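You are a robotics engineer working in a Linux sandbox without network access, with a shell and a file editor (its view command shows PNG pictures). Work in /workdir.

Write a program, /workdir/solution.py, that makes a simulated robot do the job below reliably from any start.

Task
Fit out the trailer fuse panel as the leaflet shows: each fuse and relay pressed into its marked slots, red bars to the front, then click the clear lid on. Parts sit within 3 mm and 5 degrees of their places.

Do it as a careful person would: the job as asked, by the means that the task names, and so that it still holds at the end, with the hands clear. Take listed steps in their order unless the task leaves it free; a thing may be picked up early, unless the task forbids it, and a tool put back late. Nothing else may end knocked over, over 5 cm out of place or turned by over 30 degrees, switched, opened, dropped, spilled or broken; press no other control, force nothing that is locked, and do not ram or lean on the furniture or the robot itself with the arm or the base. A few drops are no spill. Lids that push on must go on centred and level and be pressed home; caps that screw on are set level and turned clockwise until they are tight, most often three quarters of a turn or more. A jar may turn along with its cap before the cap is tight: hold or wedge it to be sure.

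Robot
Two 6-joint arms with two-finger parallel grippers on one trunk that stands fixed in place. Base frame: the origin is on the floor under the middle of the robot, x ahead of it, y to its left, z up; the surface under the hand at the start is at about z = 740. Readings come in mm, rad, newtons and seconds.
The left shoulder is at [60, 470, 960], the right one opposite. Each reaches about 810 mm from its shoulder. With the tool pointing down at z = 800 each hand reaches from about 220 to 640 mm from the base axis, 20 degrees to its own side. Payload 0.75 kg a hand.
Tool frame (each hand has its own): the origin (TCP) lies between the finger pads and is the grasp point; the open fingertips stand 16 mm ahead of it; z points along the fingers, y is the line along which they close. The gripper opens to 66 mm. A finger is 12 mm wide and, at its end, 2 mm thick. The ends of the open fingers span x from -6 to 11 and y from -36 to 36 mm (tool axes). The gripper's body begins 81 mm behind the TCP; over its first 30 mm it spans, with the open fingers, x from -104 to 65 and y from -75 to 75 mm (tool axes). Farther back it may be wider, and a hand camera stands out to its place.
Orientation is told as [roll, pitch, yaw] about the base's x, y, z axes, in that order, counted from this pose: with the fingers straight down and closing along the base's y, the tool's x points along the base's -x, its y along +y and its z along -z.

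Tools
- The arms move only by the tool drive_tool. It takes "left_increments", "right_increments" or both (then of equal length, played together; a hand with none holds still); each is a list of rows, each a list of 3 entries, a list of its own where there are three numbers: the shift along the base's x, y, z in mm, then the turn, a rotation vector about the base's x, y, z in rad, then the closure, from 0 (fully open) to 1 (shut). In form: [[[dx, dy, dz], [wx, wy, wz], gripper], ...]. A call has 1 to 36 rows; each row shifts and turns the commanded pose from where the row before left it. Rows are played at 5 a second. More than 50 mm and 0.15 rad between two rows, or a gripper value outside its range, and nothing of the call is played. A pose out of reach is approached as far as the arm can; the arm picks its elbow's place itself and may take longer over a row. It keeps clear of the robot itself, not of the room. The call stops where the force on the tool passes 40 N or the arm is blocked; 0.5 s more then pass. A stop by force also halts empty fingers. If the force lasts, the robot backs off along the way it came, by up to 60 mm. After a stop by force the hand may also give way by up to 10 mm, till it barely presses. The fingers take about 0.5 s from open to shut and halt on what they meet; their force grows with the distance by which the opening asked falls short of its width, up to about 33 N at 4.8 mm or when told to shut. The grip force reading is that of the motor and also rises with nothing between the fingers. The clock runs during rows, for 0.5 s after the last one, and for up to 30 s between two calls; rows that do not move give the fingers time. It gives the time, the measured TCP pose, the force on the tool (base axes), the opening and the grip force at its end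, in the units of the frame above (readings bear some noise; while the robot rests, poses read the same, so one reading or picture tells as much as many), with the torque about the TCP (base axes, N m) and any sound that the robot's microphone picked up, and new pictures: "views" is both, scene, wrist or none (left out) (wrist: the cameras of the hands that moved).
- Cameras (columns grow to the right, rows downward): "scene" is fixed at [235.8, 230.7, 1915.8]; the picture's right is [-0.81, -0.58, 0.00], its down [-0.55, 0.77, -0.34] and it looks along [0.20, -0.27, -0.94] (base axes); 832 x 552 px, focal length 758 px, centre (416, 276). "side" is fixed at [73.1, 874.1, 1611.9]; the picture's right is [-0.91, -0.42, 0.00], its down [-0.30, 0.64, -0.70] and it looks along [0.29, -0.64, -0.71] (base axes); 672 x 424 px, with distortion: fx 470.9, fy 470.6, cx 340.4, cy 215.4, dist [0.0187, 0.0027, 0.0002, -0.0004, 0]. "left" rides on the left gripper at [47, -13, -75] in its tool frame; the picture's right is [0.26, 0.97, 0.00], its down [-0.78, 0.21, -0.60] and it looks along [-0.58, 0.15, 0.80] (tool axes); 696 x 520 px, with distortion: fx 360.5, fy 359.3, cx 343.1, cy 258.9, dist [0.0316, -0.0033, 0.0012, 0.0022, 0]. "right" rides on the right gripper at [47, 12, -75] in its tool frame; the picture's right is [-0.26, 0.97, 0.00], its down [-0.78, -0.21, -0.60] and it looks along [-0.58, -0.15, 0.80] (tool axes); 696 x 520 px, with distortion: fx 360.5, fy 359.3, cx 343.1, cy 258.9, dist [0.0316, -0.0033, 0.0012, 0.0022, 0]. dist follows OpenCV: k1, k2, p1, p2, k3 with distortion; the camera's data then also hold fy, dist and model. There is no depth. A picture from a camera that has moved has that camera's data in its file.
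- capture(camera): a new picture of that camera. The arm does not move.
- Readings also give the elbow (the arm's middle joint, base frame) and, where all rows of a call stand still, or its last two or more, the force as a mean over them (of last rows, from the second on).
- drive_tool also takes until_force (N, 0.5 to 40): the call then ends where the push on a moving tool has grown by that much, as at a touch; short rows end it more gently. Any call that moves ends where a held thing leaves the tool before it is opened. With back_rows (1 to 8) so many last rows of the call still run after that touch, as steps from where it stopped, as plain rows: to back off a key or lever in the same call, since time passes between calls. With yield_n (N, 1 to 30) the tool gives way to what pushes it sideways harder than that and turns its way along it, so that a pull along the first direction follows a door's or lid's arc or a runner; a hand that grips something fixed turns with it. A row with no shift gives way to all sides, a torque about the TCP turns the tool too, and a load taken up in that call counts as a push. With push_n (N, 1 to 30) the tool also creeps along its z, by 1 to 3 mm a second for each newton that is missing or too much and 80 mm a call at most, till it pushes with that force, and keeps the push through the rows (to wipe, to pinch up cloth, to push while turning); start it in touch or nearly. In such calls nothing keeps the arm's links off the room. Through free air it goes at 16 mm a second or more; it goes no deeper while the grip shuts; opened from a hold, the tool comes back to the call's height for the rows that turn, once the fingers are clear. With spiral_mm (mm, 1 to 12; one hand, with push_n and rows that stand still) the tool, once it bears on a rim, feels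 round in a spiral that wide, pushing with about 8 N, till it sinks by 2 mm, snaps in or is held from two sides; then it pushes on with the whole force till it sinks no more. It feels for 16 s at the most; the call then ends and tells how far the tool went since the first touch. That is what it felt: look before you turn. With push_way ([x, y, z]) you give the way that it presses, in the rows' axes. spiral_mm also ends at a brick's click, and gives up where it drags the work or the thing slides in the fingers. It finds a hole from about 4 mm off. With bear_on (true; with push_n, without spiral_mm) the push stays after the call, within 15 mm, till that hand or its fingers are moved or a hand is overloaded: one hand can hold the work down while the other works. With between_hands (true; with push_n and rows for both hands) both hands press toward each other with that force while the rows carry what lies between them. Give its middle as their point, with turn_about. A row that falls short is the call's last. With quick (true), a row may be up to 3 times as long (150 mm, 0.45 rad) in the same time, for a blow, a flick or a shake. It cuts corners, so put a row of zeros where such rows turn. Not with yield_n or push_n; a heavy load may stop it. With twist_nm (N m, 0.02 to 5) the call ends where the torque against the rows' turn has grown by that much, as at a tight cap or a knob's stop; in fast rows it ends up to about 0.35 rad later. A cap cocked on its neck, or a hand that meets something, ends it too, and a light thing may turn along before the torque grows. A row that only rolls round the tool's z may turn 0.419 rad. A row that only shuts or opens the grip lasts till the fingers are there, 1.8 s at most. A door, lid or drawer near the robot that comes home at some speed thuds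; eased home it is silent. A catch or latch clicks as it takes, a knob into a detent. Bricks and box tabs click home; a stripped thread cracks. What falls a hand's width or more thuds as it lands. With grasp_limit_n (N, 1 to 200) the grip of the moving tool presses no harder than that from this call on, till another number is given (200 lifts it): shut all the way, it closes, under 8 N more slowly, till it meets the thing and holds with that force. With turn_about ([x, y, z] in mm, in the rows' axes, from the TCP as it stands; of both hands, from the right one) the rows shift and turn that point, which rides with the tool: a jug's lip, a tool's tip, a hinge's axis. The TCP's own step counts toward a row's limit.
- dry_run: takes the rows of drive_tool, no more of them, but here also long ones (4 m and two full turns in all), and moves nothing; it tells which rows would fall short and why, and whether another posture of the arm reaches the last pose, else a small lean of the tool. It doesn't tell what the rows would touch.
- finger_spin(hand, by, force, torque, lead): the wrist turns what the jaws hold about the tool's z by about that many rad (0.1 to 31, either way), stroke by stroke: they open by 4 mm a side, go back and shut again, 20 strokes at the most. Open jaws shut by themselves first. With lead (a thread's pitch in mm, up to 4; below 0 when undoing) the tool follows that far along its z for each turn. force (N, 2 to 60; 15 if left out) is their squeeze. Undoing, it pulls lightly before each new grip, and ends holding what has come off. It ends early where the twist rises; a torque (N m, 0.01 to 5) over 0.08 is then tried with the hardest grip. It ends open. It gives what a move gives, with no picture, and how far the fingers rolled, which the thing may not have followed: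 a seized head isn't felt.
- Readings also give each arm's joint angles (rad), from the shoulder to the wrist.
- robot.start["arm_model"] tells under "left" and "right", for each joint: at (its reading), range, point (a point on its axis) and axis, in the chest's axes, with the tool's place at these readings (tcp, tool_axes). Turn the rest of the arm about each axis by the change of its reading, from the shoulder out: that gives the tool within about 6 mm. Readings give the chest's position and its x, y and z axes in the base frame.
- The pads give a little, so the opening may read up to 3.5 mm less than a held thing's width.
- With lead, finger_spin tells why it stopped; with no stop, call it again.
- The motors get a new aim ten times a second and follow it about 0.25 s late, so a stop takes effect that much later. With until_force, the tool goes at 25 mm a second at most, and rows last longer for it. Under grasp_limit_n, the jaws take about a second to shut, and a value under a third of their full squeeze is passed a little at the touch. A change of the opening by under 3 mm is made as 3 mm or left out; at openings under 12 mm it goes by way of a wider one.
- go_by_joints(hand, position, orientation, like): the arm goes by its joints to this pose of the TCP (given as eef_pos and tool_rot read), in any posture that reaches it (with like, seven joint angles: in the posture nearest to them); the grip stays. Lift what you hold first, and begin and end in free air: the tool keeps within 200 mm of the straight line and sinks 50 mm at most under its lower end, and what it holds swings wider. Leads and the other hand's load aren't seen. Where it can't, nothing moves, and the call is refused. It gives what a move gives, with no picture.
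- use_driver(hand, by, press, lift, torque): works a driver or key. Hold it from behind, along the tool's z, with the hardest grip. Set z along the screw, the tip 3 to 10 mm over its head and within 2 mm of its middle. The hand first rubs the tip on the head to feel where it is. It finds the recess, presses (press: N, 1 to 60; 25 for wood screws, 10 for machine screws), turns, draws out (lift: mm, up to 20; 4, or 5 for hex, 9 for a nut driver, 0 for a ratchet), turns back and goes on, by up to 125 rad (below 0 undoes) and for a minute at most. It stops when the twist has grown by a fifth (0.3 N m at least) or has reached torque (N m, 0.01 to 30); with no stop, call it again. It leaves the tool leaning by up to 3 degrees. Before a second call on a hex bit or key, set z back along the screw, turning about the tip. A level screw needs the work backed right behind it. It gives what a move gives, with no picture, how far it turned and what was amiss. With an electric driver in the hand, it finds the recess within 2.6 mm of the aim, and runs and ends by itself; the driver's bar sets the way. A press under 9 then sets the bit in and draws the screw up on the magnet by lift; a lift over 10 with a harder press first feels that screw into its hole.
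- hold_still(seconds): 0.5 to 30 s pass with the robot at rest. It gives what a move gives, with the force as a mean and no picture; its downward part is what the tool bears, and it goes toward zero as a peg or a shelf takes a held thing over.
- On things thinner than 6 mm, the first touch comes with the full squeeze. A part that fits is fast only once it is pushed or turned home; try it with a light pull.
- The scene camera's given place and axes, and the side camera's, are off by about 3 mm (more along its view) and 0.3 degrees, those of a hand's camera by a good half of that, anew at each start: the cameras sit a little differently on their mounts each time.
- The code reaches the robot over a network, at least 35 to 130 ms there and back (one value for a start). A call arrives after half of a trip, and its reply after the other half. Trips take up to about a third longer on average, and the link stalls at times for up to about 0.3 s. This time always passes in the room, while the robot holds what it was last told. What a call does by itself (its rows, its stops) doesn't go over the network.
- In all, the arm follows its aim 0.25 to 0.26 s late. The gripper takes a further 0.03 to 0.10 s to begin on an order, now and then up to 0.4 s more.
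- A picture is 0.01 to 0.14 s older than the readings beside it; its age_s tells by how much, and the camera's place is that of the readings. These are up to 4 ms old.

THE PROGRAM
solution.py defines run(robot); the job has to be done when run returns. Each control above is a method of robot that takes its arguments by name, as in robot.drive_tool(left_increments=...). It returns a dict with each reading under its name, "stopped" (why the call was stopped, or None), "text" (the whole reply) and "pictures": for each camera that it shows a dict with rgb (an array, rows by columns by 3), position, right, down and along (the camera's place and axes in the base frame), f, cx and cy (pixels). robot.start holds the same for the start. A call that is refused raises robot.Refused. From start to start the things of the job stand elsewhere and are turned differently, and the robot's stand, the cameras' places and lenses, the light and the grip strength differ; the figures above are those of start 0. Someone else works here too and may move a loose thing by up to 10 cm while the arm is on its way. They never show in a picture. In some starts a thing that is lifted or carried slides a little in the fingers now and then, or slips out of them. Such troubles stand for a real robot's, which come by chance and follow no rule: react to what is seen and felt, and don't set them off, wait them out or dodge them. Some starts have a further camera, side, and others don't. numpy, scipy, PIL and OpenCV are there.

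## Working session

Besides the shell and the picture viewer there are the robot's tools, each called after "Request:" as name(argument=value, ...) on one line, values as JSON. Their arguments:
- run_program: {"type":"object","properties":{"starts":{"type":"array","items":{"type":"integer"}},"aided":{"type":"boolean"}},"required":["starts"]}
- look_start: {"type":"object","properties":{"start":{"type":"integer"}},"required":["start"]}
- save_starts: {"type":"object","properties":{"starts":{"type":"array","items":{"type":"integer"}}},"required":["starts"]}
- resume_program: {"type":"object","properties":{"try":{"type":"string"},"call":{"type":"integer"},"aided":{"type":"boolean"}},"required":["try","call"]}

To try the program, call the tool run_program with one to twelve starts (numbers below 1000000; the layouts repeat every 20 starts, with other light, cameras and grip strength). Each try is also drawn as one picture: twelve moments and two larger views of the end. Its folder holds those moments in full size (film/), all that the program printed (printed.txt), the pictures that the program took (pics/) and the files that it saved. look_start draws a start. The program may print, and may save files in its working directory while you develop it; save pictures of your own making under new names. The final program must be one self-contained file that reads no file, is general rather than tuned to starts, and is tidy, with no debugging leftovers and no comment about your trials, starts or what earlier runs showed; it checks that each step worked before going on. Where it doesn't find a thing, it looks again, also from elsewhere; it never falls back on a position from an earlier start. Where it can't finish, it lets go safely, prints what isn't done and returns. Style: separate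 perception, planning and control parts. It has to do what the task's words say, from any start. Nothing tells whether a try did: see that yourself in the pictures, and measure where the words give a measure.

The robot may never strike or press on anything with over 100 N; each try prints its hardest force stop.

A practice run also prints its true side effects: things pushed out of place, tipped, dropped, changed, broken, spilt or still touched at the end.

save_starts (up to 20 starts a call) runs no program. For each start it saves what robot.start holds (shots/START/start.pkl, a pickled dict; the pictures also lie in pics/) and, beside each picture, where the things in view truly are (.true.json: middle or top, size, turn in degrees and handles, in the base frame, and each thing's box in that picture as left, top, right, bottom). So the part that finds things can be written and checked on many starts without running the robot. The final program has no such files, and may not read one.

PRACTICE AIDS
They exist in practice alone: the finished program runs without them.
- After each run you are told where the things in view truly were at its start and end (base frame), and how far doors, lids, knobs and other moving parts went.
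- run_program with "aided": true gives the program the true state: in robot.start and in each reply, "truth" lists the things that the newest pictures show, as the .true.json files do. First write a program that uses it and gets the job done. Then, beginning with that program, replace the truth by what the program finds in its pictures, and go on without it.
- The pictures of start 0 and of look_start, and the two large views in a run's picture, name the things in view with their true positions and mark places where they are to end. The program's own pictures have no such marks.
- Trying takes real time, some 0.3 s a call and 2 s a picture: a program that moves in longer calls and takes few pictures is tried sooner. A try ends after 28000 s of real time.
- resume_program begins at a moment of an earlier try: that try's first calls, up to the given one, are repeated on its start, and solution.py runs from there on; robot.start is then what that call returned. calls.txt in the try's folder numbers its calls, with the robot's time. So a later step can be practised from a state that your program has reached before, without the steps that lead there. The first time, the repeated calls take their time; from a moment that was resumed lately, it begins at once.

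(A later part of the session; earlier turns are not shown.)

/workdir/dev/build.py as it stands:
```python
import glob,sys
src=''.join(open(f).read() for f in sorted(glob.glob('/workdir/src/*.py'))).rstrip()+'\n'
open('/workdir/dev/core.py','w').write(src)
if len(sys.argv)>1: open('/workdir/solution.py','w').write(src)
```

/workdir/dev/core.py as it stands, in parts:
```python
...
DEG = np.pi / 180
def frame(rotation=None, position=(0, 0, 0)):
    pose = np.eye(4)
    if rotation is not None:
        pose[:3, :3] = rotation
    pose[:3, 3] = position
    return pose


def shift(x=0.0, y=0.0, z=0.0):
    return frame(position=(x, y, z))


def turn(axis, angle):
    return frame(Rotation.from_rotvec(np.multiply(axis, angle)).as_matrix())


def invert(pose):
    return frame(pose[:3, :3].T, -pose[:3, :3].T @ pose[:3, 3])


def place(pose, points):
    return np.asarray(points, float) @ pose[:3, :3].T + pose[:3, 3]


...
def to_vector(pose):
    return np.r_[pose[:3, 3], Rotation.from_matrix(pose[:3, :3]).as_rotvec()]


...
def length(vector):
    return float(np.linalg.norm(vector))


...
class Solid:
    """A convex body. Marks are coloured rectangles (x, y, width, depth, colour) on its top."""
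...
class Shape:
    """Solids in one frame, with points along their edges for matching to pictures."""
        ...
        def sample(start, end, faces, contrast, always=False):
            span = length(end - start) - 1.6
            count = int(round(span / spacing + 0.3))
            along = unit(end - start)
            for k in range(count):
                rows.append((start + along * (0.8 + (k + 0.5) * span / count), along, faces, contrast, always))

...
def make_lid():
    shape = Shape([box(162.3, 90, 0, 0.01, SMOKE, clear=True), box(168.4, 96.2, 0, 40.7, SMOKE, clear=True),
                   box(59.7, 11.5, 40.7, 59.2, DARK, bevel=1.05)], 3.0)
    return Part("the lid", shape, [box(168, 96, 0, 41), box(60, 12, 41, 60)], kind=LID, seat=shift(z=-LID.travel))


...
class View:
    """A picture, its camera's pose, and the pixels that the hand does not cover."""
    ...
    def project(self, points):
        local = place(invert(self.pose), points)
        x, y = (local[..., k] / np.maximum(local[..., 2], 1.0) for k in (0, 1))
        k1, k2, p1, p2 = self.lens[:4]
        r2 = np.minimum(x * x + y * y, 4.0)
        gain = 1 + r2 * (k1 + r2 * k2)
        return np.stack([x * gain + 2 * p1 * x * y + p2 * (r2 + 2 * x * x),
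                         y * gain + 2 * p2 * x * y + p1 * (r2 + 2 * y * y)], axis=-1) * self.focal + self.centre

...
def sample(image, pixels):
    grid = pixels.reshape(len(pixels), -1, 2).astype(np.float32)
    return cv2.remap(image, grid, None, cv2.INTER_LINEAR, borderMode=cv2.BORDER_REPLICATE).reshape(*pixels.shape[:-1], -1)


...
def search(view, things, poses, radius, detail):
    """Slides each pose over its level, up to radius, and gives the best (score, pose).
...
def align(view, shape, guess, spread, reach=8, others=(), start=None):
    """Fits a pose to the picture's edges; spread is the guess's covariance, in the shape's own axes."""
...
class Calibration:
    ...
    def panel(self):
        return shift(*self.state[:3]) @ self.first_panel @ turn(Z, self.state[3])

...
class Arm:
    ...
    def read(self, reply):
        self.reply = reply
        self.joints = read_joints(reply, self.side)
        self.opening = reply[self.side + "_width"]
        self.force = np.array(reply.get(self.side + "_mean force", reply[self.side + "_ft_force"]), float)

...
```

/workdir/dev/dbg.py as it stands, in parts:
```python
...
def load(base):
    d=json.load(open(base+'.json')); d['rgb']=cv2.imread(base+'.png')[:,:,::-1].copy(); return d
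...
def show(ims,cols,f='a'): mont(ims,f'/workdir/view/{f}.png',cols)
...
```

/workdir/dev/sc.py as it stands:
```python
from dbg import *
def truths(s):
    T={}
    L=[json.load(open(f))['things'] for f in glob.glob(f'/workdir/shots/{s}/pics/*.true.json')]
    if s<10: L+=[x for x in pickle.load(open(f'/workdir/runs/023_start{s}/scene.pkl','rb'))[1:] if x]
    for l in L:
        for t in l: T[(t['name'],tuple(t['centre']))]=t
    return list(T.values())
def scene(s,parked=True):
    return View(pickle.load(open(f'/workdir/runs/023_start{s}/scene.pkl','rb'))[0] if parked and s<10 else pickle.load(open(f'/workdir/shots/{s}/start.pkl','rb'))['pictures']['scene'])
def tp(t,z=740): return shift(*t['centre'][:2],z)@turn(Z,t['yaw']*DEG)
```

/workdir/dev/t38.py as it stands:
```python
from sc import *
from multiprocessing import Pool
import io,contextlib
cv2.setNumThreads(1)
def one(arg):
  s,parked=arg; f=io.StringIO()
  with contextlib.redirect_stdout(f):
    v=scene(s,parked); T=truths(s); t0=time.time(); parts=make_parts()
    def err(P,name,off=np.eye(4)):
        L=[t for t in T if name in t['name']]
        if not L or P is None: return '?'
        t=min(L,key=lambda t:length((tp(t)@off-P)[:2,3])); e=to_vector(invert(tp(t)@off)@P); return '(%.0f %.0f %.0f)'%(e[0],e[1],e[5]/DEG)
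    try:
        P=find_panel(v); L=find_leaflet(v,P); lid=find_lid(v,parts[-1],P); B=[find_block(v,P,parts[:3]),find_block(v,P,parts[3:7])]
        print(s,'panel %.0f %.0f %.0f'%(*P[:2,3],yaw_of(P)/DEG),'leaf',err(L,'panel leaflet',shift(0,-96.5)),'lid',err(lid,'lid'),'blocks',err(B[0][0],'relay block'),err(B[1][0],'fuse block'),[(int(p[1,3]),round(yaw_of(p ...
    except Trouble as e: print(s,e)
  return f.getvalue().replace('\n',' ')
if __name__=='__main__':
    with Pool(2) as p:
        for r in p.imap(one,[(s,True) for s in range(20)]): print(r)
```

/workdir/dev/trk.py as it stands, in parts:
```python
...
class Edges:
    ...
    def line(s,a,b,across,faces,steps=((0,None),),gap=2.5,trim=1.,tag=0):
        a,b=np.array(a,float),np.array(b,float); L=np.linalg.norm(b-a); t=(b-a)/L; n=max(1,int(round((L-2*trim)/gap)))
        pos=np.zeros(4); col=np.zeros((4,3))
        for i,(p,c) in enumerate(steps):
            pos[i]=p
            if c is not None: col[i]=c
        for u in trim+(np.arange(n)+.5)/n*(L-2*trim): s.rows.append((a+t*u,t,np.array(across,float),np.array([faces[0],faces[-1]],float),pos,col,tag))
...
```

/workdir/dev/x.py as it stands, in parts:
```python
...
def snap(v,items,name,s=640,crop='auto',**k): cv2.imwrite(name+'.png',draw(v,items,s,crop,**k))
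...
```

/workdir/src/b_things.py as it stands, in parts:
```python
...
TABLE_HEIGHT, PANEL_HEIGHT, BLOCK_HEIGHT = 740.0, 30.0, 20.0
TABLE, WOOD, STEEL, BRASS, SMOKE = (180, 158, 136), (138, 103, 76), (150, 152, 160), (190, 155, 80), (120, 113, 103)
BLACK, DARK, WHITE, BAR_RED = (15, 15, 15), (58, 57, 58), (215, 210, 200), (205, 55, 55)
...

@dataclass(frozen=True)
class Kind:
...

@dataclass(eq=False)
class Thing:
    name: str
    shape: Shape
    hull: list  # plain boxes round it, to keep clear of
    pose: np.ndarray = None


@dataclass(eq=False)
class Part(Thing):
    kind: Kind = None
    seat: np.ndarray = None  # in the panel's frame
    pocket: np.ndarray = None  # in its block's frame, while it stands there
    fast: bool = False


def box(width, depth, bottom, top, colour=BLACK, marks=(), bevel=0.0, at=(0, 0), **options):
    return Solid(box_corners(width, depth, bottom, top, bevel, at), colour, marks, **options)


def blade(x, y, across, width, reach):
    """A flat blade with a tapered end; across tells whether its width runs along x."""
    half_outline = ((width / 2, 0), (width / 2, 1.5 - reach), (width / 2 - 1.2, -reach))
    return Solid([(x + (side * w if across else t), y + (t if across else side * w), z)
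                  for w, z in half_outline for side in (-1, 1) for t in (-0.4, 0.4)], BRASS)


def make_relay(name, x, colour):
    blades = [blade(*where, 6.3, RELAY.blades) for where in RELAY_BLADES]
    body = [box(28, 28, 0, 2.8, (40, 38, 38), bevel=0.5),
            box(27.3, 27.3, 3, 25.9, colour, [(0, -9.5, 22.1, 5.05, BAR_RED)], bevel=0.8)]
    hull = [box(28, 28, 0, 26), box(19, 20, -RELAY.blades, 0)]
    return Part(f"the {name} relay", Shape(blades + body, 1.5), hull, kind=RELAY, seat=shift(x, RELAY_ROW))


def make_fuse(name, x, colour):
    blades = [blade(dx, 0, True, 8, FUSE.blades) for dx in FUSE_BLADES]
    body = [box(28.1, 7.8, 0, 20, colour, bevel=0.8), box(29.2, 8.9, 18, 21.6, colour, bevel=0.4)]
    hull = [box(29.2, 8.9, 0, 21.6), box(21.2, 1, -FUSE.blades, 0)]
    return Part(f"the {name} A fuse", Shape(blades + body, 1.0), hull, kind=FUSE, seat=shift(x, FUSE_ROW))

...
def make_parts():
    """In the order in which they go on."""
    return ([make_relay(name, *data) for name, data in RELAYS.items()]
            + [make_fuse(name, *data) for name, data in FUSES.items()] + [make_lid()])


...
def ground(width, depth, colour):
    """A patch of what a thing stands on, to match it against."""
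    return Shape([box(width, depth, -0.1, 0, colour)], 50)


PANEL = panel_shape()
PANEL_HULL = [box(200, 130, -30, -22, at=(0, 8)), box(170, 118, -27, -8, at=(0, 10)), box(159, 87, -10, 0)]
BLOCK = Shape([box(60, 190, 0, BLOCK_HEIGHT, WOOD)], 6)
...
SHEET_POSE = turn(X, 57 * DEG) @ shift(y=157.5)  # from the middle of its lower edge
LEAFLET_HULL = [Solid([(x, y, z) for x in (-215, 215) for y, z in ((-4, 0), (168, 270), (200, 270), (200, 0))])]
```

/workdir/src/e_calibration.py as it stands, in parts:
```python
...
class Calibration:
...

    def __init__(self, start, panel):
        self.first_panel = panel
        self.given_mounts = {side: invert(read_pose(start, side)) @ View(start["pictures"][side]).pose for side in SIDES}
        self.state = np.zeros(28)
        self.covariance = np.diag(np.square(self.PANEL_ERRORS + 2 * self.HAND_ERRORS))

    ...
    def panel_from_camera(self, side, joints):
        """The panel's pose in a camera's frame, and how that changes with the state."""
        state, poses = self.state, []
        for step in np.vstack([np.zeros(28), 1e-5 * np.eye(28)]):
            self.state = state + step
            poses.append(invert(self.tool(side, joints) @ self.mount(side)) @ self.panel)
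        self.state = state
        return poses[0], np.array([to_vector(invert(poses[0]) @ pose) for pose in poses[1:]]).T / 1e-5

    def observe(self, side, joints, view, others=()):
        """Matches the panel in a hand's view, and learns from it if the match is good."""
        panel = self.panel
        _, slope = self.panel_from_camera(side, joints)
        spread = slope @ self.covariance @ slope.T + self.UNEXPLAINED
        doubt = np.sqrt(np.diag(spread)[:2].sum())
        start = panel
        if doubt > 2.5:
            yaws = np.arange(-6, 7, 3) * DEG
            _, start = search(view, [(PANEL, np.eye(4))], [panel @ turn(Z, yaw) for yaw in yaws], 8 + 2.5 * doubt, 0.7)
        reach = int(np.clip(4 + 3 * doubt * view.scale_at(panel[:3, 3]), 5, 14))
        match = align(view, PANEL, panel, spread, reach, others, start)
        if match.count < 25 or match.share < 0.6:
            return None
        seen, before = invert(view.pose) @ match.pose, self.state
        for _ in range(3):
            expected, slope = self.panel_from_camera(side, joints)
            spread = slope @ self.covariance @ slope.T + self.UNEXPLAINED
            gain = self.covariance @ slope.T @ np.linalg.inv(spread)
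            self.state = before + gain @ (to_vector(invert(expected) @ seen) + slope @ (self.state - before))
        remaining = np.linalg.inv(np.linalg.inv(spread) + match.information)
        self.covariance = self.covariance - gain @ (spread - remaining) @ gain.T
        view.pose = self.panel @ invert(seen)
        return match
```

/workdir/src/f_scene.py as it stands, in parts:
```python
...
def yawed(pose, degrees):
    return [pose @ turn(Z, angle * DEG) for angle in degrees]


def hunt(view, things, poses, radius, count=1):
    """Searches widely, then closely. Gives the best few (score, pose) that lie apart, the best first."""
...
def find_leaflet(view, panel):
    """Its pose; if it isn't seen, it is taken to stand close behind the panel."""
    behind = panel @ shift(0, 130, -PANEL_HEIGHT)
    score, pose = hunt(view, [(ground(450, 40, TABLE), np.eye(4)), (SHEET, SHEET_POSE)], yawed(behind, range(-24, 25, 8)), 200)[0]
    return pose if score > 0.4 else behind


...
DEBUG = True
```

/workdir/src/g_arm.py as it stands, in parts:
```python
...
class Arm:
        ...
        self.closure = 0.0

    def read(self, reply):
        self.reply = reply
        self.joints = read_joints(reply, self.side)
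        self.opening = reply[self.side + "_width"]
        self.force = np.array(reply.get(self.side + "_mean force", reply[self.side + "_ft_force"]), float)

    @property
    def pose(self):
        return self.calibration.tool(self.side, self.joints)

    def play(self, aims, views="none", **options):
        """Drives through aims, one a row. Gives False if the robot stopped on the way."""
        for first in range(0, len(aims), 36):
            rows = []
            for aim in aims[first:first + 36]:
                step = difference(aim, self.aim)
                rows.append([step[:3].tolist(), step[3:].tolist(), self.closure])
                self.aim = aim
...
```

```bash
cd /workdir/dev; python3 - <<'E'
s=open('sc.py').read()
s=s.replace("if s<10: L+=[x for x in pickle.load(open(f'/workdir/runs/023_start{s}/scene.pkl','rb'))[1:] if x]","L+=[x for x in pickle.load(open(f'/workdir/runs/02{3+s//10}_start{s}/scene.pkl','rb'))[1:] if x]")
s=s.replace("pickle.load(open(f'/workdir/runs/023_start{s}/scene.pkl','rb'))[0] if parked and s<10","pickle.load(open(f'/workdir/runs/02{3+s//10}_start{s}/scene.pkl','rb'))[0] if parked")
open('sc.py','w').write(s)
E
cat > t39.py <<'E'
from sc import *
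ims=[]
for s in range(20):
    v=scene(s); T=truths(s); im=v.rgb[:,:,::-1].astype(np.uint8).copy()
    L=[t for t in T if 'panel leaflet' in t['name']]
    if L:
        P=tp(L[0])@shift(0,-96.5)@SHEET_POSE
        cv2.polylines(im,[v.project(place(P,[(-210,-157.5,0),(210,-157.5,0),(210,157.5,0),(-210,157.5,0)])).astype(np.int32)],True,(255,0,255),1)
    cv2.putText(im,str(s),(20,60),0,2,(0,255,255),3)
    ims.append(cv2.resize(im,None,fx=.45,fy=.45,interpolation=cv2.INTER_AREA))
show(ims,4)
E
python3 t39.py
```

```text
(no output)
```

View /workdir/view/a.png

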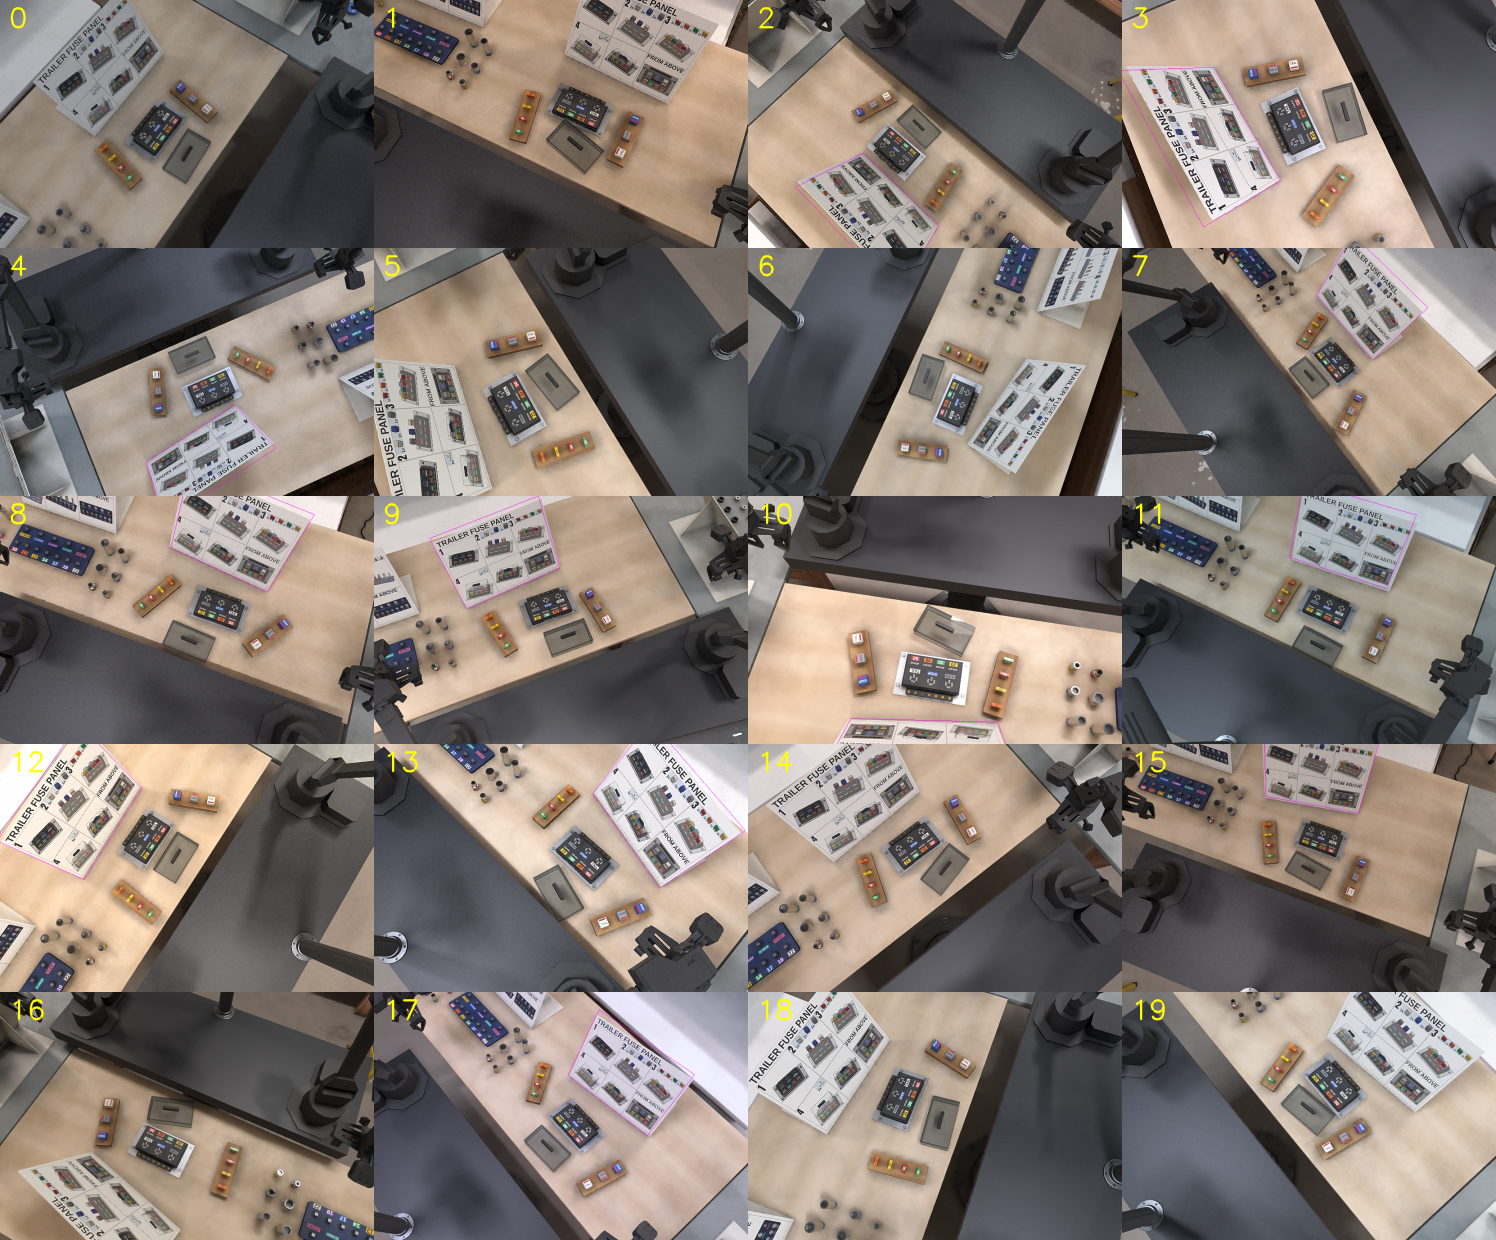

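```bash
cd /workdir/dev; cat > t40.py <<'E'
from sc import *
ims=[]
for s in (9,11,17,13):
    v=scene(s); T=truths(s)
    L=[t for t in T if 'panel leaflet' in t['name']]
    P=tp(L[0])@shift(0,-96.5)@SHEET_POSE
    xs,ys=np.meshgrid(np.arange(-240,240),np.arange(180,-180,-1))
    px=v.project(place(P,np.dstack([xs,ys,0*xs]).reshape(-1,3))).reshape(*xs.shape,2)
    im=sample(v.rgb,px)[:,:,::-1].astype(np.uint8).copy()
    for x in range(-200,201,100): cv2.line(im,(x+240,0),(x+240,8),(0,0,255)); cv2.line(im,(x+240,352),(x+240,360),(0,0,255))
    for y in range(-150,151,50): cv2.line(im,(0,180-y),(8,180-y),(0,0,255))
    ims.append(im)
show(ims,2)
E
python3 t40.py
```

```text
(no output)
```

View /workdir/view/a.png

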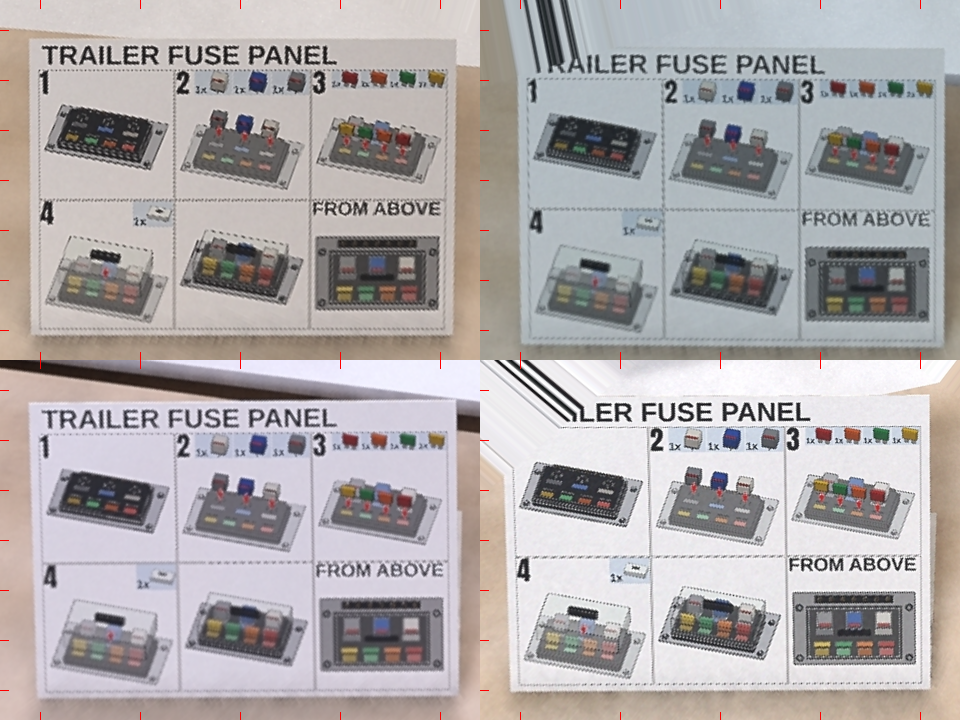

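```bash
cd /workdir; python3 - <<'E'
s=open('src/b_things.py').read()
i=s.index('SHEET = '); j=s.index('LEAFLET_HULL')
s=s[:i]+'''SHEET_PRINT = ((-50, 133, 294, 22, 120), (-135, 54, 100, 50, 55), (3, 34, 100, 55, 115), (140, 41, 100, 55, 115),
               (-135, -96, 95, 55, 130), (0, -79, 100, 62, 80), (137, -84, 122, 74, 95))
SHEET = Shape([box(420, 297, -1, 0, (205, 205, 205), [(*where, (grey,) * 3) for *where, grey in SHEET_PRINT])], 20)
SHEET_POSE = turn(X, 57 * DEG) @ shift(y=148.5)  # from the middle of its lower edge
'''+s[j:]
open('src/b_things.py','w').write(s)
s=open('src/f_scene.py').read()
s=s.replace('''    score, pose = hunt(view, [(ground(450, 40, TABLE), np.eye(4)), (SHEET, SHEET_POSE)], yawed(behind, range(-24, 25, 8)), 200)[0]
''','''    things = [(ground(490, 100, TABLE), shift(y=20)), (SHEET, SHEET_POSE)]
    score, pose = hunt(view, things, yawed(behind, range(-24, 25, 6)), 160)[0]
    if DEBUG: print('L%.2f'%score)
''')
open('src/f_scene.py','w').write(s)
E
python3 dev/build.py; cd dev; time OMP_NUM_THREADS=1 python3 t38.py | sed 's/\[(-64, -90), (64, 0), (0, 90)\] \[-23, 69, -69, 23\]/ok/'
```

```text
L0.60 0.70/0.36 0.56/0.74 0.46/1.45 0.64/0.39 0.44/1.62 0.44/1.61 0 panel 551 -31 -90 leaf ? lid (3 3 1) blocks (-0 3 0) ? ok 16s 
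L0.51 0.62/0.24 0.53/0.62 0.38/1.32 0.59/0.33 0.46/1.63 0.41/1.59 1 panel 456 -75 -90 leaf ? lid (-6 5 1) blocks (-3 6 0) (-4 6 0) ok 16s 
L0.52 0.66/0.35 0.53/0.63 0.39/1.21 0.64/0.44 0.44/1.66 0.44/1.64 2 panel 403 -87 -90 leaf (4 2 0) lid (8 3 -1) blocks (9 5 0) (7 4 0) ok 15s 
L0.50 0.65/0.26 0.51/0.66 0.44/1.46 0.65/0.40 0.52/1.65 0.44/1.64 3 panel 450 -33 -90 leaf (2 -7 1) lid (3 1 2) blocks (1 1 0) (4 -2 -0) ok 17s 
L0.55 0.69/0.30 0.40/1.18 0.38/1.24 0.67/0.48 0.55/1.64 0.47/1.64 4 panel 451 22 -90 leaf (-2 -5 0) lid (-3 0 0) blocks (-3 0 0) (-0 3 0) ok 17s 
L0.54 0.67/0.34 0.59/1.72 0.53/0.67 0.67/0.45 0.53/1.64 0.47/1.67 5 panel 453 -179 -90 leaf ? lid (0 -2 -180) blocks (-3 1 0) (-2 3 0) ok 18s 
L0.59 0.69/0.35 0.48/0.77 0.37/1.27 0.66/0.53 0.45/1.64 0.44/1.64 6 panel 497 -29 -90 leaf ? lid (-2 -4 0) blocks (-1 -2 0) (-0 -3 0) ok 18s 
L0.59 0.68/0.35 0.54/0.64 0.49/1.23 0.64/0.54 0.50/1.54 0.46/1.48 7 panel 397 -30 -90 leaf (-4 -4 0) lid (-2 1 0) blocks (-3 -2 0) (0 -4 0) ok 18s 
L0.57 0.68/0.26 0.54/0.68 0.48/0.73 0.66/0.42 0.47/1.57 0.46/1.56 8 panel 401 -124 -90 leaf (-10 2 -1) lid ? blocks (-6 -2 -0) (-6 -2 -1) ok 18s 
L0.57 0.68/0.32 0.41/1.16 0.39/1.32 0.62/0.39 0.47/1.60 0.45/1.56 9 panel 450 19 -90 leaf (0 2 0) lid (3 0 0) blocks (3 0 0) (1 -2 1) ok 18s 
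L0.68 0.67/0.37 0.53/0.67 0.42/0.82 0.61/0.97 0.50/1.61 0.45/1.65 10 the block with the 50 A fuse is not in view 
L0.60 0.70/0.33 0.55/0.68 0.49/0.72 0.66/0.47 0.52/1.61 0.51/1.53 11 panel 392 -94 -90 leaf (10 -9 -1) lid ? blocks (13 -7 0) (14 -7 0) ok 17s 
L0.54 0.68/0.32 0.45/0.82 0.44/1.74 0.63/0.42 0.50/1.61 0.49/1.59 12 panel 458 -34 -90 leaf (1 9 0) lid (5 8 1) blocks (7 7 0) (2 8 1) ok 17s 
L0.54 0.67/0.29 0.41/1.48 0.39/1.18 0.63/0.32 0.51/1.60 0.50/1.61 13 panel 405 -181 -90 leaf (-4 4 0) lid (398 120 -5) blocks (-2 4 0) (2 6 0) ok 19s 
L0.56 0.67/0.27 0.54/0.71 0.45/1.74 0.65/0.30 0.52/1.67 0.49/1.62 14 panel 502 -183 -90 leaf ? lid (2 1 0) blocks (3 1 -1) (1 3 0) ok 18s 
L0.60 0.69/0.39 0.42/1.12 0.41/1.23 0.65/0.50 0.49/1.58 0.48/1.55 15 panel 443 -27 -90 leaf (-5 -8 0) lid (-2 -5 0) blocks (-4 -6 0) (-3 -5 0) ok 17s 
L0.56 0.67/0.39 0.47/0.85 0.38/0.83 0.61/0.98 0.52/1.71 0.45/1.63 16 the block with the 50 A fuse is not in view 
L0.60 0.70/0.35 0.49/1.24 0.49/0.76 0.63/0.43 0.55/1.60 0.53/1.64 17 panel 500 -88 -90 leaf (6 -1 0) lid (-10 0 179) blocks (10 3 0) (9 -7 1) ok 16s 
L0.54 0.67/0.35 0.54/0.67 0.40/1.22 0.67/0.26 0.52/1.63 0.46/1.61 18 panel 505 -38 -90 leaf ? lid (9 4 0) blocks (7 6 0) (8 2 1) ok 14s 
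L0.57 0.69/0.27 0.54/0.64 0.41/1.20 0.65/0.36 0.50/1.59 0.49/1.62 19 panel 499 -27 -90 leaf ? lid (-3 1 0) blocks (-2 -0 0) (-2 -1 0) ok 14s 
real	2m51.034s
user	5m20.108s
sys	0m11.059s
```

```bash
cd /workdir/dev; cat > t41.py <<'E'
from sc import *
ims=[]
for s,name in ((10,'fuse block'),(16,'fuse block'),(6,'fuse block'),(13,'lid'),(11,'lid'),(8,'lid')):
    v=scene(s); T=truths(s)
    L=[t for t in T if name in t['name']]
    c=L[0]['centre'] if L else (250,-120,760)
    p=v.project(np.array(c,float)); 
    im=cv2.getRectSubPix(v.rgb[:,:,::-1].astype(np.uint8).copy(),(200,200),tuple(map(float,p)))
    ims.append(cv2.resize(im,None,fx=2.2,fy=2.2,interpolation=cv2.INTER_CUBIC))
show(ims,3)
E
python3 t41.py
```

```text
(no output)
```

View /workdir/view/a.png

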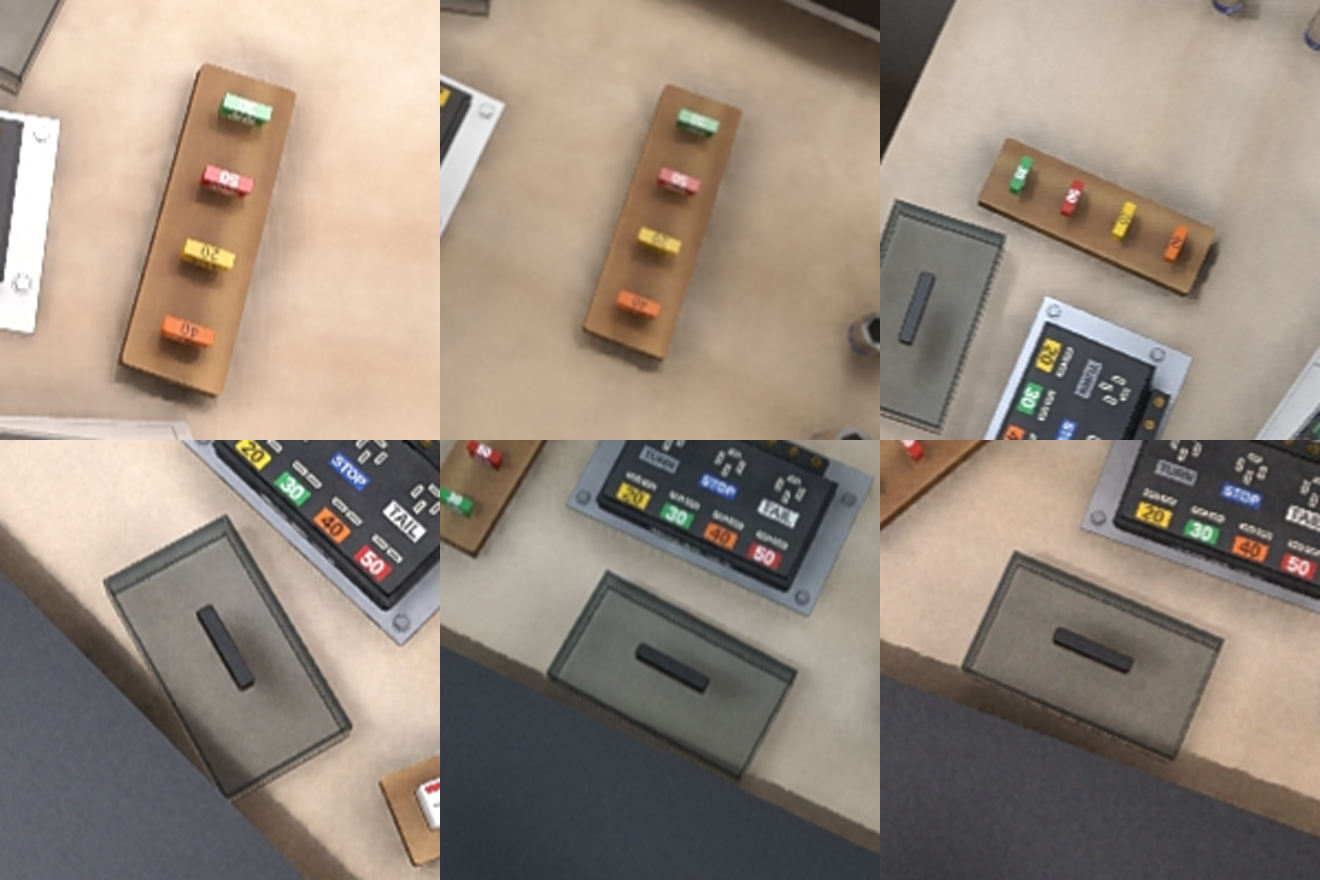

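```bash
cd /workdir/dev; cat > t42.py <<'E'
from sc import *
from multiprocessing import Pool
cv2.setNumThreads(1)
C={0:(550,-30),1:(455,-75),2:(403,-87),3:(450,-30),4:(450,20),5:(450,-180),6:(500,-30),7:(400,-30),8:(400,-125),9:(450,20),10:(450,-85),11:(395,-90),12:(450,-30),13:(405,-180),14:(500,-180),15:(445,-27),16:(400,20),17:(500,-80),18:(500,-25),19:(505,-30)}
def one(s):
    v=scene(s); lid=make_lid(); panel=shift(*C[s],770)@turn(Z,-90*DEG); out='%d '%s
    th=[(ground(168+16,96+16,TABLE),np.eye(4)),(lid.shape,np.eye(4))]
    inner=[(ground(150,80,SMOKE),shift(z=40.7)),(Shape(lid.shape.solids[2:]),np.eye(4))]
    for sc,p in hunt(v,th,yawed(panel@shift(z=-30),range(-90,90,15)),340,4):
        s2,p2=search(v,inner,[p],5,.5); m=align(v,lid.shape,p,[3,3,1,.002,.002,.02],3)
        out+='| %.2f %.2f %.2f (%.0f %.0f) '%(sc,s2,m.share,*p[:2,3])
    return out
with Pool(2) as p:
    for r in p.imap(one,range(20)): print(r)
E
time OMP_NUM_THREADS=1 python3 t42.py
```

```text
0 | 0.71 0.76 0.81 (410 -12) | 0.41 0.66 0.17 (451 403) | 0.35 0.01 0.12 (270 299) | 0.31 0.48 0.18 (608 380) 
1 | 0.62 0.66 0.94 (328 -114) | 0.31 0.03 0.46 (965 45) | 0.26 0.55 0.24 (523 366) | 0.26 0.26 0.42 (693 -289) 
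2 | 0.62 0.72 0.84 (272 -81) | 0.37 0.00 0.23 (124 -232) | 0.37 0.00 0.16 (126 96) | 0.36 0.16 0.25 (125 -418) 
3 | 0.63 0.67 0.84 (297 -1) | 0.44 0.03 0.29 (173 -368) | 0.39 0.03 0.22 (174 -235) | 0.37 0.02 0.26 (173 3) 
4 | 0.64 0.66 0.83 (292 6) | 0.39 0.15 0.27 (174 321) | 0.36 0.00 0.27 (171 -430) | 0.34 0.00 0.25 (171 -337) 
5 | 0.67 0.75 0.80 (311 -184) | 0.43 0.10 0.23 (174 -529) | 0.40 0.01 0.21 (175 -345) | 0.36 0.06 0.21 (175 -117) 
6 | 0.68 0.68 0.73 (351 17) | 0.48 0.11 0.21 (218 -151) | 0.43 0.17 0.18 (217 26) | 0.42 0.02 0.14 (220 -349) 
7 | 0.67 0.72 0.70 (265 -19) | 0.32 0.02 0.09 (131 -326) | 0.31 0.28 0.50 (579 -48) | 0.31 0.40 0.34 (395 483) 
8 | 0.45 0.78 0.89 (252 -62) | 0.33 0.55 0.13 (307 -600) | 0.33 0.04 0.47 (879 136) | 0.30 0.54 0.24 (472 314) 
9 | 0.68 0.71 0.81 (301 -9) | 0.31 0.49 0.26 (509 427) | 0.30 0.24 0.43 (482 54) | 0.28 0.25 0.32 (592 268) 
10 | 0.58 0.58 0.84 (313 -71) | 0.43 0.31 0.31 (178 -247) | 0.42 0.30 0.31 (178 -324) | 0.41 0.32 0.29 (178 194) 
11 | 0.38 0.73 0.66 (241 -127) | 0.30 0.43 0.10 (327 -550) | 0.29 0.30 0.35 (362 -173) | 0.26 0.28 0.53 (584 -56) 
12 | 0.68 0.75 0.81 (325 -31) | 0.35 0.09 0.22 (176 315) | 0.32 0.10 0.25 (179 -310) | 0.30 0.42 0.26 (517 378) 
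13 | 0.52 0.00 0.27 (257 -626) | 0.41 0.42 0.20 (138 -490) | 0.39 0.64 0.77 (256 -212) | 0.29 0.37 0.27 (390 337) 
14 | 0.78 0.83 0.78 (361 -216) | 0.47 0.09 0.25 (223 -78) | 0.40 0.10 0.22 (222 -469) | 0.34 0.14 0.23 (226 -621) 
15 | 0.70 0.73 0.67 (299 -25) | 0.33 0.11 0.51 (858 281) | 0.31 0.57 0.37 (859 114) | 0.28 0.30 0.46 (607 90) 
16 | 0.50 0.54 0.73 (263 -7) | 0.39 0.10 0.14 (115 -123) | 0.37 0.37 0.21 (451 60) | 0.36 0.50 0.22 (484 430) 
17 | 0.70 0.76 0.72 (355 -93) | 0.40 0.61 0.09 (306 -484) | 0.33 0.47 0.31 (693 461) | 0.31 0.27 0.51 (721 -227) 
18 | 0.73 0.72 0.92 (349 5) | 0.46 0.18 0.32 (225 167) | 0.45 0.63 0.35 (488 449) | 0.41 0.08 0.24 (226 -270) 
19 | 0.66 0.70 0.85 (374 -39) | 0.39 0.16 0.37 (220 -129) | 0.33 0.06 0.27 (225 233) | 0.32 0.09 0.41 (221 106) 
real	0m48.066s
user	1m30.935s
sys	0m2.390s
```

```bash
cd /workdir/dev; python3 -c "
import pickle
s=pickle.load(open('../shots/0/start.pkl','rb'))
m=s['arm_model']['right']
print(m.keys() if isinstance(m,dict) else type(m))
for j in m['joints']: print(j['range'])
for j in s['arm_model']['left']['joints']: print(j['range'])
"; ls ../runs/022_start3/pics | head -5; head -5 ../runs/022_start3/calls.txt; df -h /workdir | tail -1; du -sh /workdir/runs
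```

```text
dict_keys(['at', 'range', 'point', 'axis', 'slides', 'tcp', 'tool_axes'])
000_left.json
000_left.png
000_right.json
000_right.png
000_scene.json
1 2.9 s drive_tool
2 5.6 s drive_tool
3 9.3 s drive_tool
4 10.1 s drive_tool
5 12.5 s drive_tool
/dev/vda        252G  2.5G   79G   3% /
841M	/workdir/runsTraceback (most recent call last):
  File "<string>", line 6, in <module>
    for j in m['joints']: print(j['range'])
             ~^^^^^^^^^^
KeyError: 'joints'
```

```bash
cd /workdir/dev; python3 -c "
import pickle
s=pickle.load(open('../shots/0/start.pkl','rb'))
print(s['arm_model']['right']['range'])
"; ls ../runs/022_start3/pics | tail -5; grep -c . ../runs/022_start3/calls.txt; python3 - <<'E'
import pickle
L=pickle.load(open('/workdir/runs/022_start3/log.pkl','rb'))
print(L[32][2]['text'][:1500])
E
```

```text
[[-3.05433, 3.05433], [-1.81514, 1.22173], [0.0, 0.0], [0.03491, 3.10669], [-3.05433, 3.05433], [-1.8326, 2.19911], [-3.05433, 3.05433]]
116_left.png
118_left.json
118_left.png
130_left.json
130_left.png
107
t: 59.1
left_eef_pos: [298.0, 399.3, 1003.7]
left_tool_rot: [-0.023, -0.002, -0.522]
left_ft_force: [0.1, -0.7, -0.3]
left_mean force: [0.5, -0.21, -0.1]
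left_torque: [0.03, 0.02, 0.0]
left_width: 65.9
left_gripper_force: 0.2
left_joint angles: [0.271, -0.342, 0.0, 2.114, 0.023, 1.375, -0.255]
left_elbow: [17.1, 482.1, 1262.9]
right_eef_pos: [472.5, -32.3, 792.5]
right_tool_rot: [0.044, -0.328, -0.037]
right_ft_force: [-0.9, -0.5, 19.3]
right_mean force: [0.71, 1.41, 19.24]
right_torque: [0.06, -0.02, 0.1]
right_width: 26.4
right_gripper_force: 32.5
right_joint angles: [0.892, 0.927, 0.0, 1.025, -0.283, 0.976, 1.056]
right_elbow: [233.0, -254.8, 1093.1]
right joints allow a turn about the tool's z of: [1.92, -4.014]
chest position: [-0.2, 0.1, 959.8]
chest axes: [[1.0, 0.0, 0.0002], [0.0, 1.0, -0.0001], [-0.0002, 0.0001, 1.0]]
heard: snap
```

```bash
cd /workdir; python3 - <<'E'
s=open('src/b_things.py').read()
i=s.index('@dataclass(frozen=True)'); j=s.index('def box(')
s=s[:i]+'''@dataclass(eq=False)
class Kind:
    """How a sort of part is held and put in."""
    widths: dict  # between the pads, for each yaw of the hand in the part's frame
    hold: float  # height of the place to hold it by
    blades: float  # how far they reach below the origin
    travel: float  # from the first touch of the slots to home
    hovers: tuple  # heights above that touch at which to take aim
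    ways_round: tuple  # yaws in which it fits
    pockets: tuple = ()  # places along its wooden block


RELAY = Kind({0: 27.3, 90: 27.3, 180: 27.3, 270: 27.3}, 15.0, 11.0, 11.0, (14, 8), (0,), (-64, 0, 64))
FUSE = Kind({0: 8.9, 90: 29.2, 180: 8.9, 270: 29.2}, 13.0, 12.7, 12.7, (14, 8), (0, 180), (-69, -23, 23, 69))
LID = Kind({0: 11.5, 180: 11.5}, 54.0, 0.0, 10.0, (40, 33, 8), (0, 180))


@dataclass(eq=False)
class Thing:
    name: str
    shape: Shape
    hull: list  # plain boxes round it, to keep clear of
    carrier: object = None  # the block, panel or arm that bears it; None for the table
    offset: np.ndarray = None  # its pose in its carrier's frame; None while it is not found

    @property
    def pose(self):
        return self.offset if self.carrier is None else self.carrier.pose @ self.offset

    def rest_on(self, carrier, pose):
        self.carrier, self.offset = carrier, pose if carrier is None else invert(carrier.pose) @ pose


@dataclass(eq=False)
class Part(Thing):
    kind: Kind = None
    seat: np.ndarray = None  # in the panel's frame
    fast: bool = False


'''+s[j:]
open('src/b_things.py','w').write(s)

s=open('src/e_calibration.py').read()
s=s.replace('''    def __init__(self, start, panel):
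        self.first_panel = panel
''','''    def __init__(self, start):
        self.first_panel = None
''')
s=s.replace('''    @property
    def panel(self):
        return''','''    @property
    def pose(self):
        """The panel's."""
        return''').replace("self.panel)","self.pose)").replace("panel = self.panel\n","panel = self.pose\n").replace("view.pose = self.panel @","view.pose = self.pose @")
open('src/e_calibration.py','w').write(s)
E
grep -n "self.panel" src/e_calibration.py
cat > src/f_scene.py <<'E'
# ======================================================================================================================
# Perception: what stands where
# ======================================================================================================================
class Trouble(Exception):
    """A step did not work."""


def yawed(pose, degrees):
    return [pose @ turn(Z, angle * DEG) for angle in degrees]


def hunt(view, things, poses, radius, count=1):
    """Searches widely, then closely. Gives the best few (score, pose) that lie apart, the best first."""
    reach = np.arange(-(radius // 170), radius // 170 + 1) * 170
    rough = [search(view, things, [shift(dx, dy) @ pose for pose in poses], min(radius, 125), 0.22)
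             for dx in reach for dy in reach if np.hypot(dx, dy) < radius + 60]
    found = []
    for _, pose in sorted(rough, key=lambda entry: -entry[0])[:2 + 3 * count]:
        for near, turns in ((20, range(-9, 10, 3)), (5, (-2, -1, 0, 1, 2))):
            score, pose = search(view, things, yawed(pose, turns), near, 0.5)
        found.append((score, pose))
    apart = []
    for score, pose in sorted(found, key=lambda entry: -entry[0]):
        if all(length((pose - other)[:2, 3]) > 55 for _, other in apart):
            apart.append((score, pose))
    return apart[:count]


def on_table(shape, width, depth):
    return [(ground(width, depth, TABLE), np.eye(4)), (shape, np.eye(4))]


def find_panel(view):
    facing_robot = shift(450, 0, TABLE_HEIGHT + PANEL_HEIGHT) @ turn(Z, -90 * DEG)
    things = [(ground(230, 160, TABLE), shift(0, 8, -PANEL_HEIGHT)), (PANEL, np.eye(4))]
    score, pose = hunt(view, things, yawed(facing_robot, range(-45, 46, 15)), 340)[0]
    if score < 0.5:
        raise Trouble("the panel is not in view")
    return pose


def find_leaflet(view, panel):
    """Its pose; if it isn't seen, it is taken to stand close behind the panel."""
    behind = panel @ shift(0, 130, -PANEL_HEIGHT)
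    things = [(ground(490, 100, TABLE), shift(y=20)), (SHEET, SHEET_POSE)]
    score, pose = hunt(view, things, yawed(behind, range(-30, 31, 6)), 160)[0]
    return pose if score > 0.35 else behind


def find_lid(view, lid, panel):
    """Its pose on the table, or None."""
    things = on_table(lid.shape, 184, 112)
    top = [(ground(150, 80, SMOKE), shift(z=40.7)), (Shape(lid.shape.solids[2:]), np.eye(4))]

    def merit(score, pose):
        return score + search(view, top, [pose], 5, 0.5)[0] + align(view, lid.shape, pose, [3, 3, 1, 0.002, 0.002, 0.02], 3).share

    if lid.offset is not None:
        score, pose = search(view, things, yawed(lid.pose, (-2, 0, 2)), 8, 0.5)
        if merit(score, pose) > 1.55:
            return pose
    choices = hunt(view, things, yawed(panel @ shift(z=-PANEL_HEIGHT), range(-90, 90, 15)), 340, 6)
    best, pose = max(((merit(*choice), choice[1]) for choice in choices), key=lambda choice: choice[0])
    return pose if best > 1.5 else None


def colour_at(view, pose, points):
    return np.log(np.median(sample(view.rgb, view.project(place(pose, points))[None])[0], axis=0) + 10)


def sort_out(view, block, parts):
    """Tells which of the parts stands in which pocket of a block. Gives how badly that fits, and their poses in its frame."""
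    kind, top = parts[0].kind, parts[0].hull[0].corners.max(axis=0)
    wood = colour_at(view, block, [(x, y, BLOCK_HEIGHT) for x in (-23, 23) for y in range(-80, 81, 10)])
    face = np.array([(x, y, 1) for x in np.linspace(-0.8, 0.8, 9) for y in (-0.4, 0, 0.4)]) * top
    costs, poses = np.zeros((len(parts), len(parts))), {}
    for (i, part), (j, y) in itertools.product(enumerate(parts), enumerate(kind.pockets)):
        pocket = block @ shift(0, y, BLOCK_HEIGHT)
        turns = range(0, 360, 90) if kind is RELAY else (0,)
        score, pose = search(view, [(ground(50, 42, WOOD), np.eye(4)), (part.shape, np.eye(4))], yawed(pocket, turns), 3, 1)
        error = colour_at(view, pose, face) - wood - np.log((part.shape.solids[-1].colour + 10) / (np.array(WOOD) + 10))
        costs[i, j] = length(error - 0.5 * error.mean()) + 1 - score
        poses[i, j] = shift(0, y, BLOCK_HEIGHT) @ frame((invert(block) @ pose)[:3, :3])
    chosen = list(zip(*linear_sum_assignment(costs)))
    return np.mean([costs[pair] for pair in chosen]), [poses[pair] for pair in chosen]


def find_block(view, panel, parts):
    """The pose of the block that holds all these parts, and their poses in its frame."""
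    colour = np.mean([part.shape.solids[-1].colour for part in parts], axis=0)
    stand_in = Shape([Solid(parts[0].hull[0].corners, colour)], 50)
    things = on_table(BLOCK, 96, 226) + [(stand_in, shift(0, y, BLOCK_HEIGHT)) for y in parts[0].kind.pockets]
    choices = []
    for score, pose in hunt(view, things, yawed(panel @ shift(z=-PANEL_HEIGHT), range(-90, 90, 12)), 400, 3):
        misfit, pockets = sort_out(view, pose, parts)
        choices.append((score - 0.5 * misfit, pose, pockets))
    merit, pose, pockets = max(choices, key=lambda choice: choice[0])
    if merit < 0:
        raise Trouble(f"the block with {parts[0].name} is not in view")
    return pose, pockets


def follow_block(view, block, parts):
    """The pose of a block that may have been moved, with these parts still in it."""
    things = on_table(BLOCK, 96, 226) + [(part.shape, part.offset) for part in parts]
    score, pose = search(view, things, yawed(block.pose, (-4, -2, 0, 2, 4)), 12, 0.5)
    other_score, other_pose = hunt(view, things, yawed(block.pose, range(-84, 85, 12)), 125)[0]
    print('   follow', block.name, round(score, 2), round(other_score, 2), to_vector(invert(block.pose) @ other_pose) * D6)  # dbg
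    return other_pose if other_score > score + 0.05 else pose


class Scene:
    """What the robot knows of the things on the table."""

    def __init__(self, calibration):
        self.calibration = calibration
        self.parts = make_parts()
        self.lid = self.parts[-1]
        self.panel = Thing("the panel", PANEL, PANEL_HULL, calibration, np.eye(4))
        self.leaflet = Thing("the leaflet", None, LEAFLET_HULL)
        self.blocks = {kind: Thing(f"the {name} block", BLOCK, BLOCK.solids) for kind, name in ((RELAY, "relay"), (FUSE, "fuse"))}

    def things(self, without=None):
        everything = [self.panel, self.leaflet, *self.blocks.values(), *self.parts]
        return [thing for thing in everything if thing.offset is not None and thing is not without]

    def screens(self, without=None):
        """The (shape, pose) pairs that may hide something from a hand's camera."""
        return [(thing.shape, thing.pose) for thing in self.things(without) if thing not in (self.leaflet, self.panel)]

    def survey(self, picture):
        """Brings the loose things' places up to date from the scene camera's picture."""
        view = View(picture)
        if self.calibration.first_panel is None:
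            self.calibration.first_panel = find_panel(view)
        panel = self.panel.pose
        view.pose = panel @ invert(self.calibration.first_panel) @ view.pose
        self.leaflet.offset = find_leaflet(view, panel)
        for kind, block in self.blocks.items():
            if block.offset is None:
                parts = [part for part in self.parts if part.kind is kind]
                block.offset, pockets = find_block(view, panel, parts)
                for part, pocket in zip(parts, pockets):
                    part.carrier, part.offset = block, pocket
            else:
                block.offset = follow_block(view, block, [part for part in self.parts if part.carrier is block])
        if self.lid.carrier is None:
            self.lid.offset = find_lid(view, self.lid, panel)

    def locate(self, view, part, radius):
        """Measures where a resting part is in a hand's view, up to radius from where it was thought to be."""
        guess, screens = part.pose, self.screens(part)
        start = guess
        if radius > 2:
            colour = TABLE if part.carrier is None else DARK if part.carrier is self.panel else WOOD
            size = np.ptp(part.hull[0].corners, axis=0)[:2] + (20, 26)
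            turns = [turned + fine for turned in (range(0, 360, 90) if part.kind is RELAY else (0,)) for fine in (-4, 0, 4)]
            things = [(ground(*size, colour), np.eye(4)), (part.shape, np.eye(4))]
            score, start = search(view, things, yawed(guess, turns), radius, 60 / size.max())
            print('   search', round(score, 2), to_vector(invert(guess) @ start) * D6)  # dbg
            if score < 0.5:
                snap(view, [(part.shape, guess)], 'miss')  # dbg
                raise Trouble(f"{part.name} is not where it was")
        match = align(view, part.shape, start, [radius / 3 + 0.5, radius / 3 + 0.5, 0.6, 0.006, 0.006, 0.04], 6, screens)
        print('   locate', round(match.share, 2), match.count, to_vector(invert(guess) @ match.pose) * D6)  # dbg
        snap(view, [(part.shape, match.pose)], 'locate')  # dbg
        if match.share < 0.45:
            raise Trouble(f"{part.name} is not where it was")
        if part.carrier in self.blocks.values():
            part.carrier.offset = shift(*(match.pose - guess)[:2, 3]) @ part.carrier.pose
        part.rest_on(part.carrier, match.pose)


def measure_hold(view, part, looseness):
    """Measures how a part sits in the hand that holds it; it can slide and turn only in the plane of the pads."""
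    axes = np.kron(np.eye(2), part.offset[:3, :3])
    spread = axes.T @ np.diag(np.square([0.7, 0.25, 0.7, 0.005, 0.012, 0.005])) @ axes * looseness ** 2
    match = align(view, part.shape, part.pose, spread, 8)
    print('   hold', round(match.share, 2), match.count, to_vector(invert(part.pose) @ match.pose) * D6)  # dbg
    snap(view, [(part.shape, match.pose)], 'hold')  # dbg
    if match.share < 0.55:
        raise Trouble(f"{part.name} has moved in the fingers")
    part.rest_on(part.carrier, match.pose)


E
git mv 2>/dev/null; mv src/g_arm.py src/h_arm.py; mv src/d_kinematics.py src/g1_kinematics.py; mv src/e_calibration.py src/d_calibration.py; ls src
```

```text
45:        _, slope = self.panel_from_camera(side, joints)
58:            expected, slope = self.panel_from_camera(side, joints)
a_geometry.py
b_things.py
c_vision.py
d_calibration.py
f_scene.py
g1_kinematics.py
h_arm.py
```

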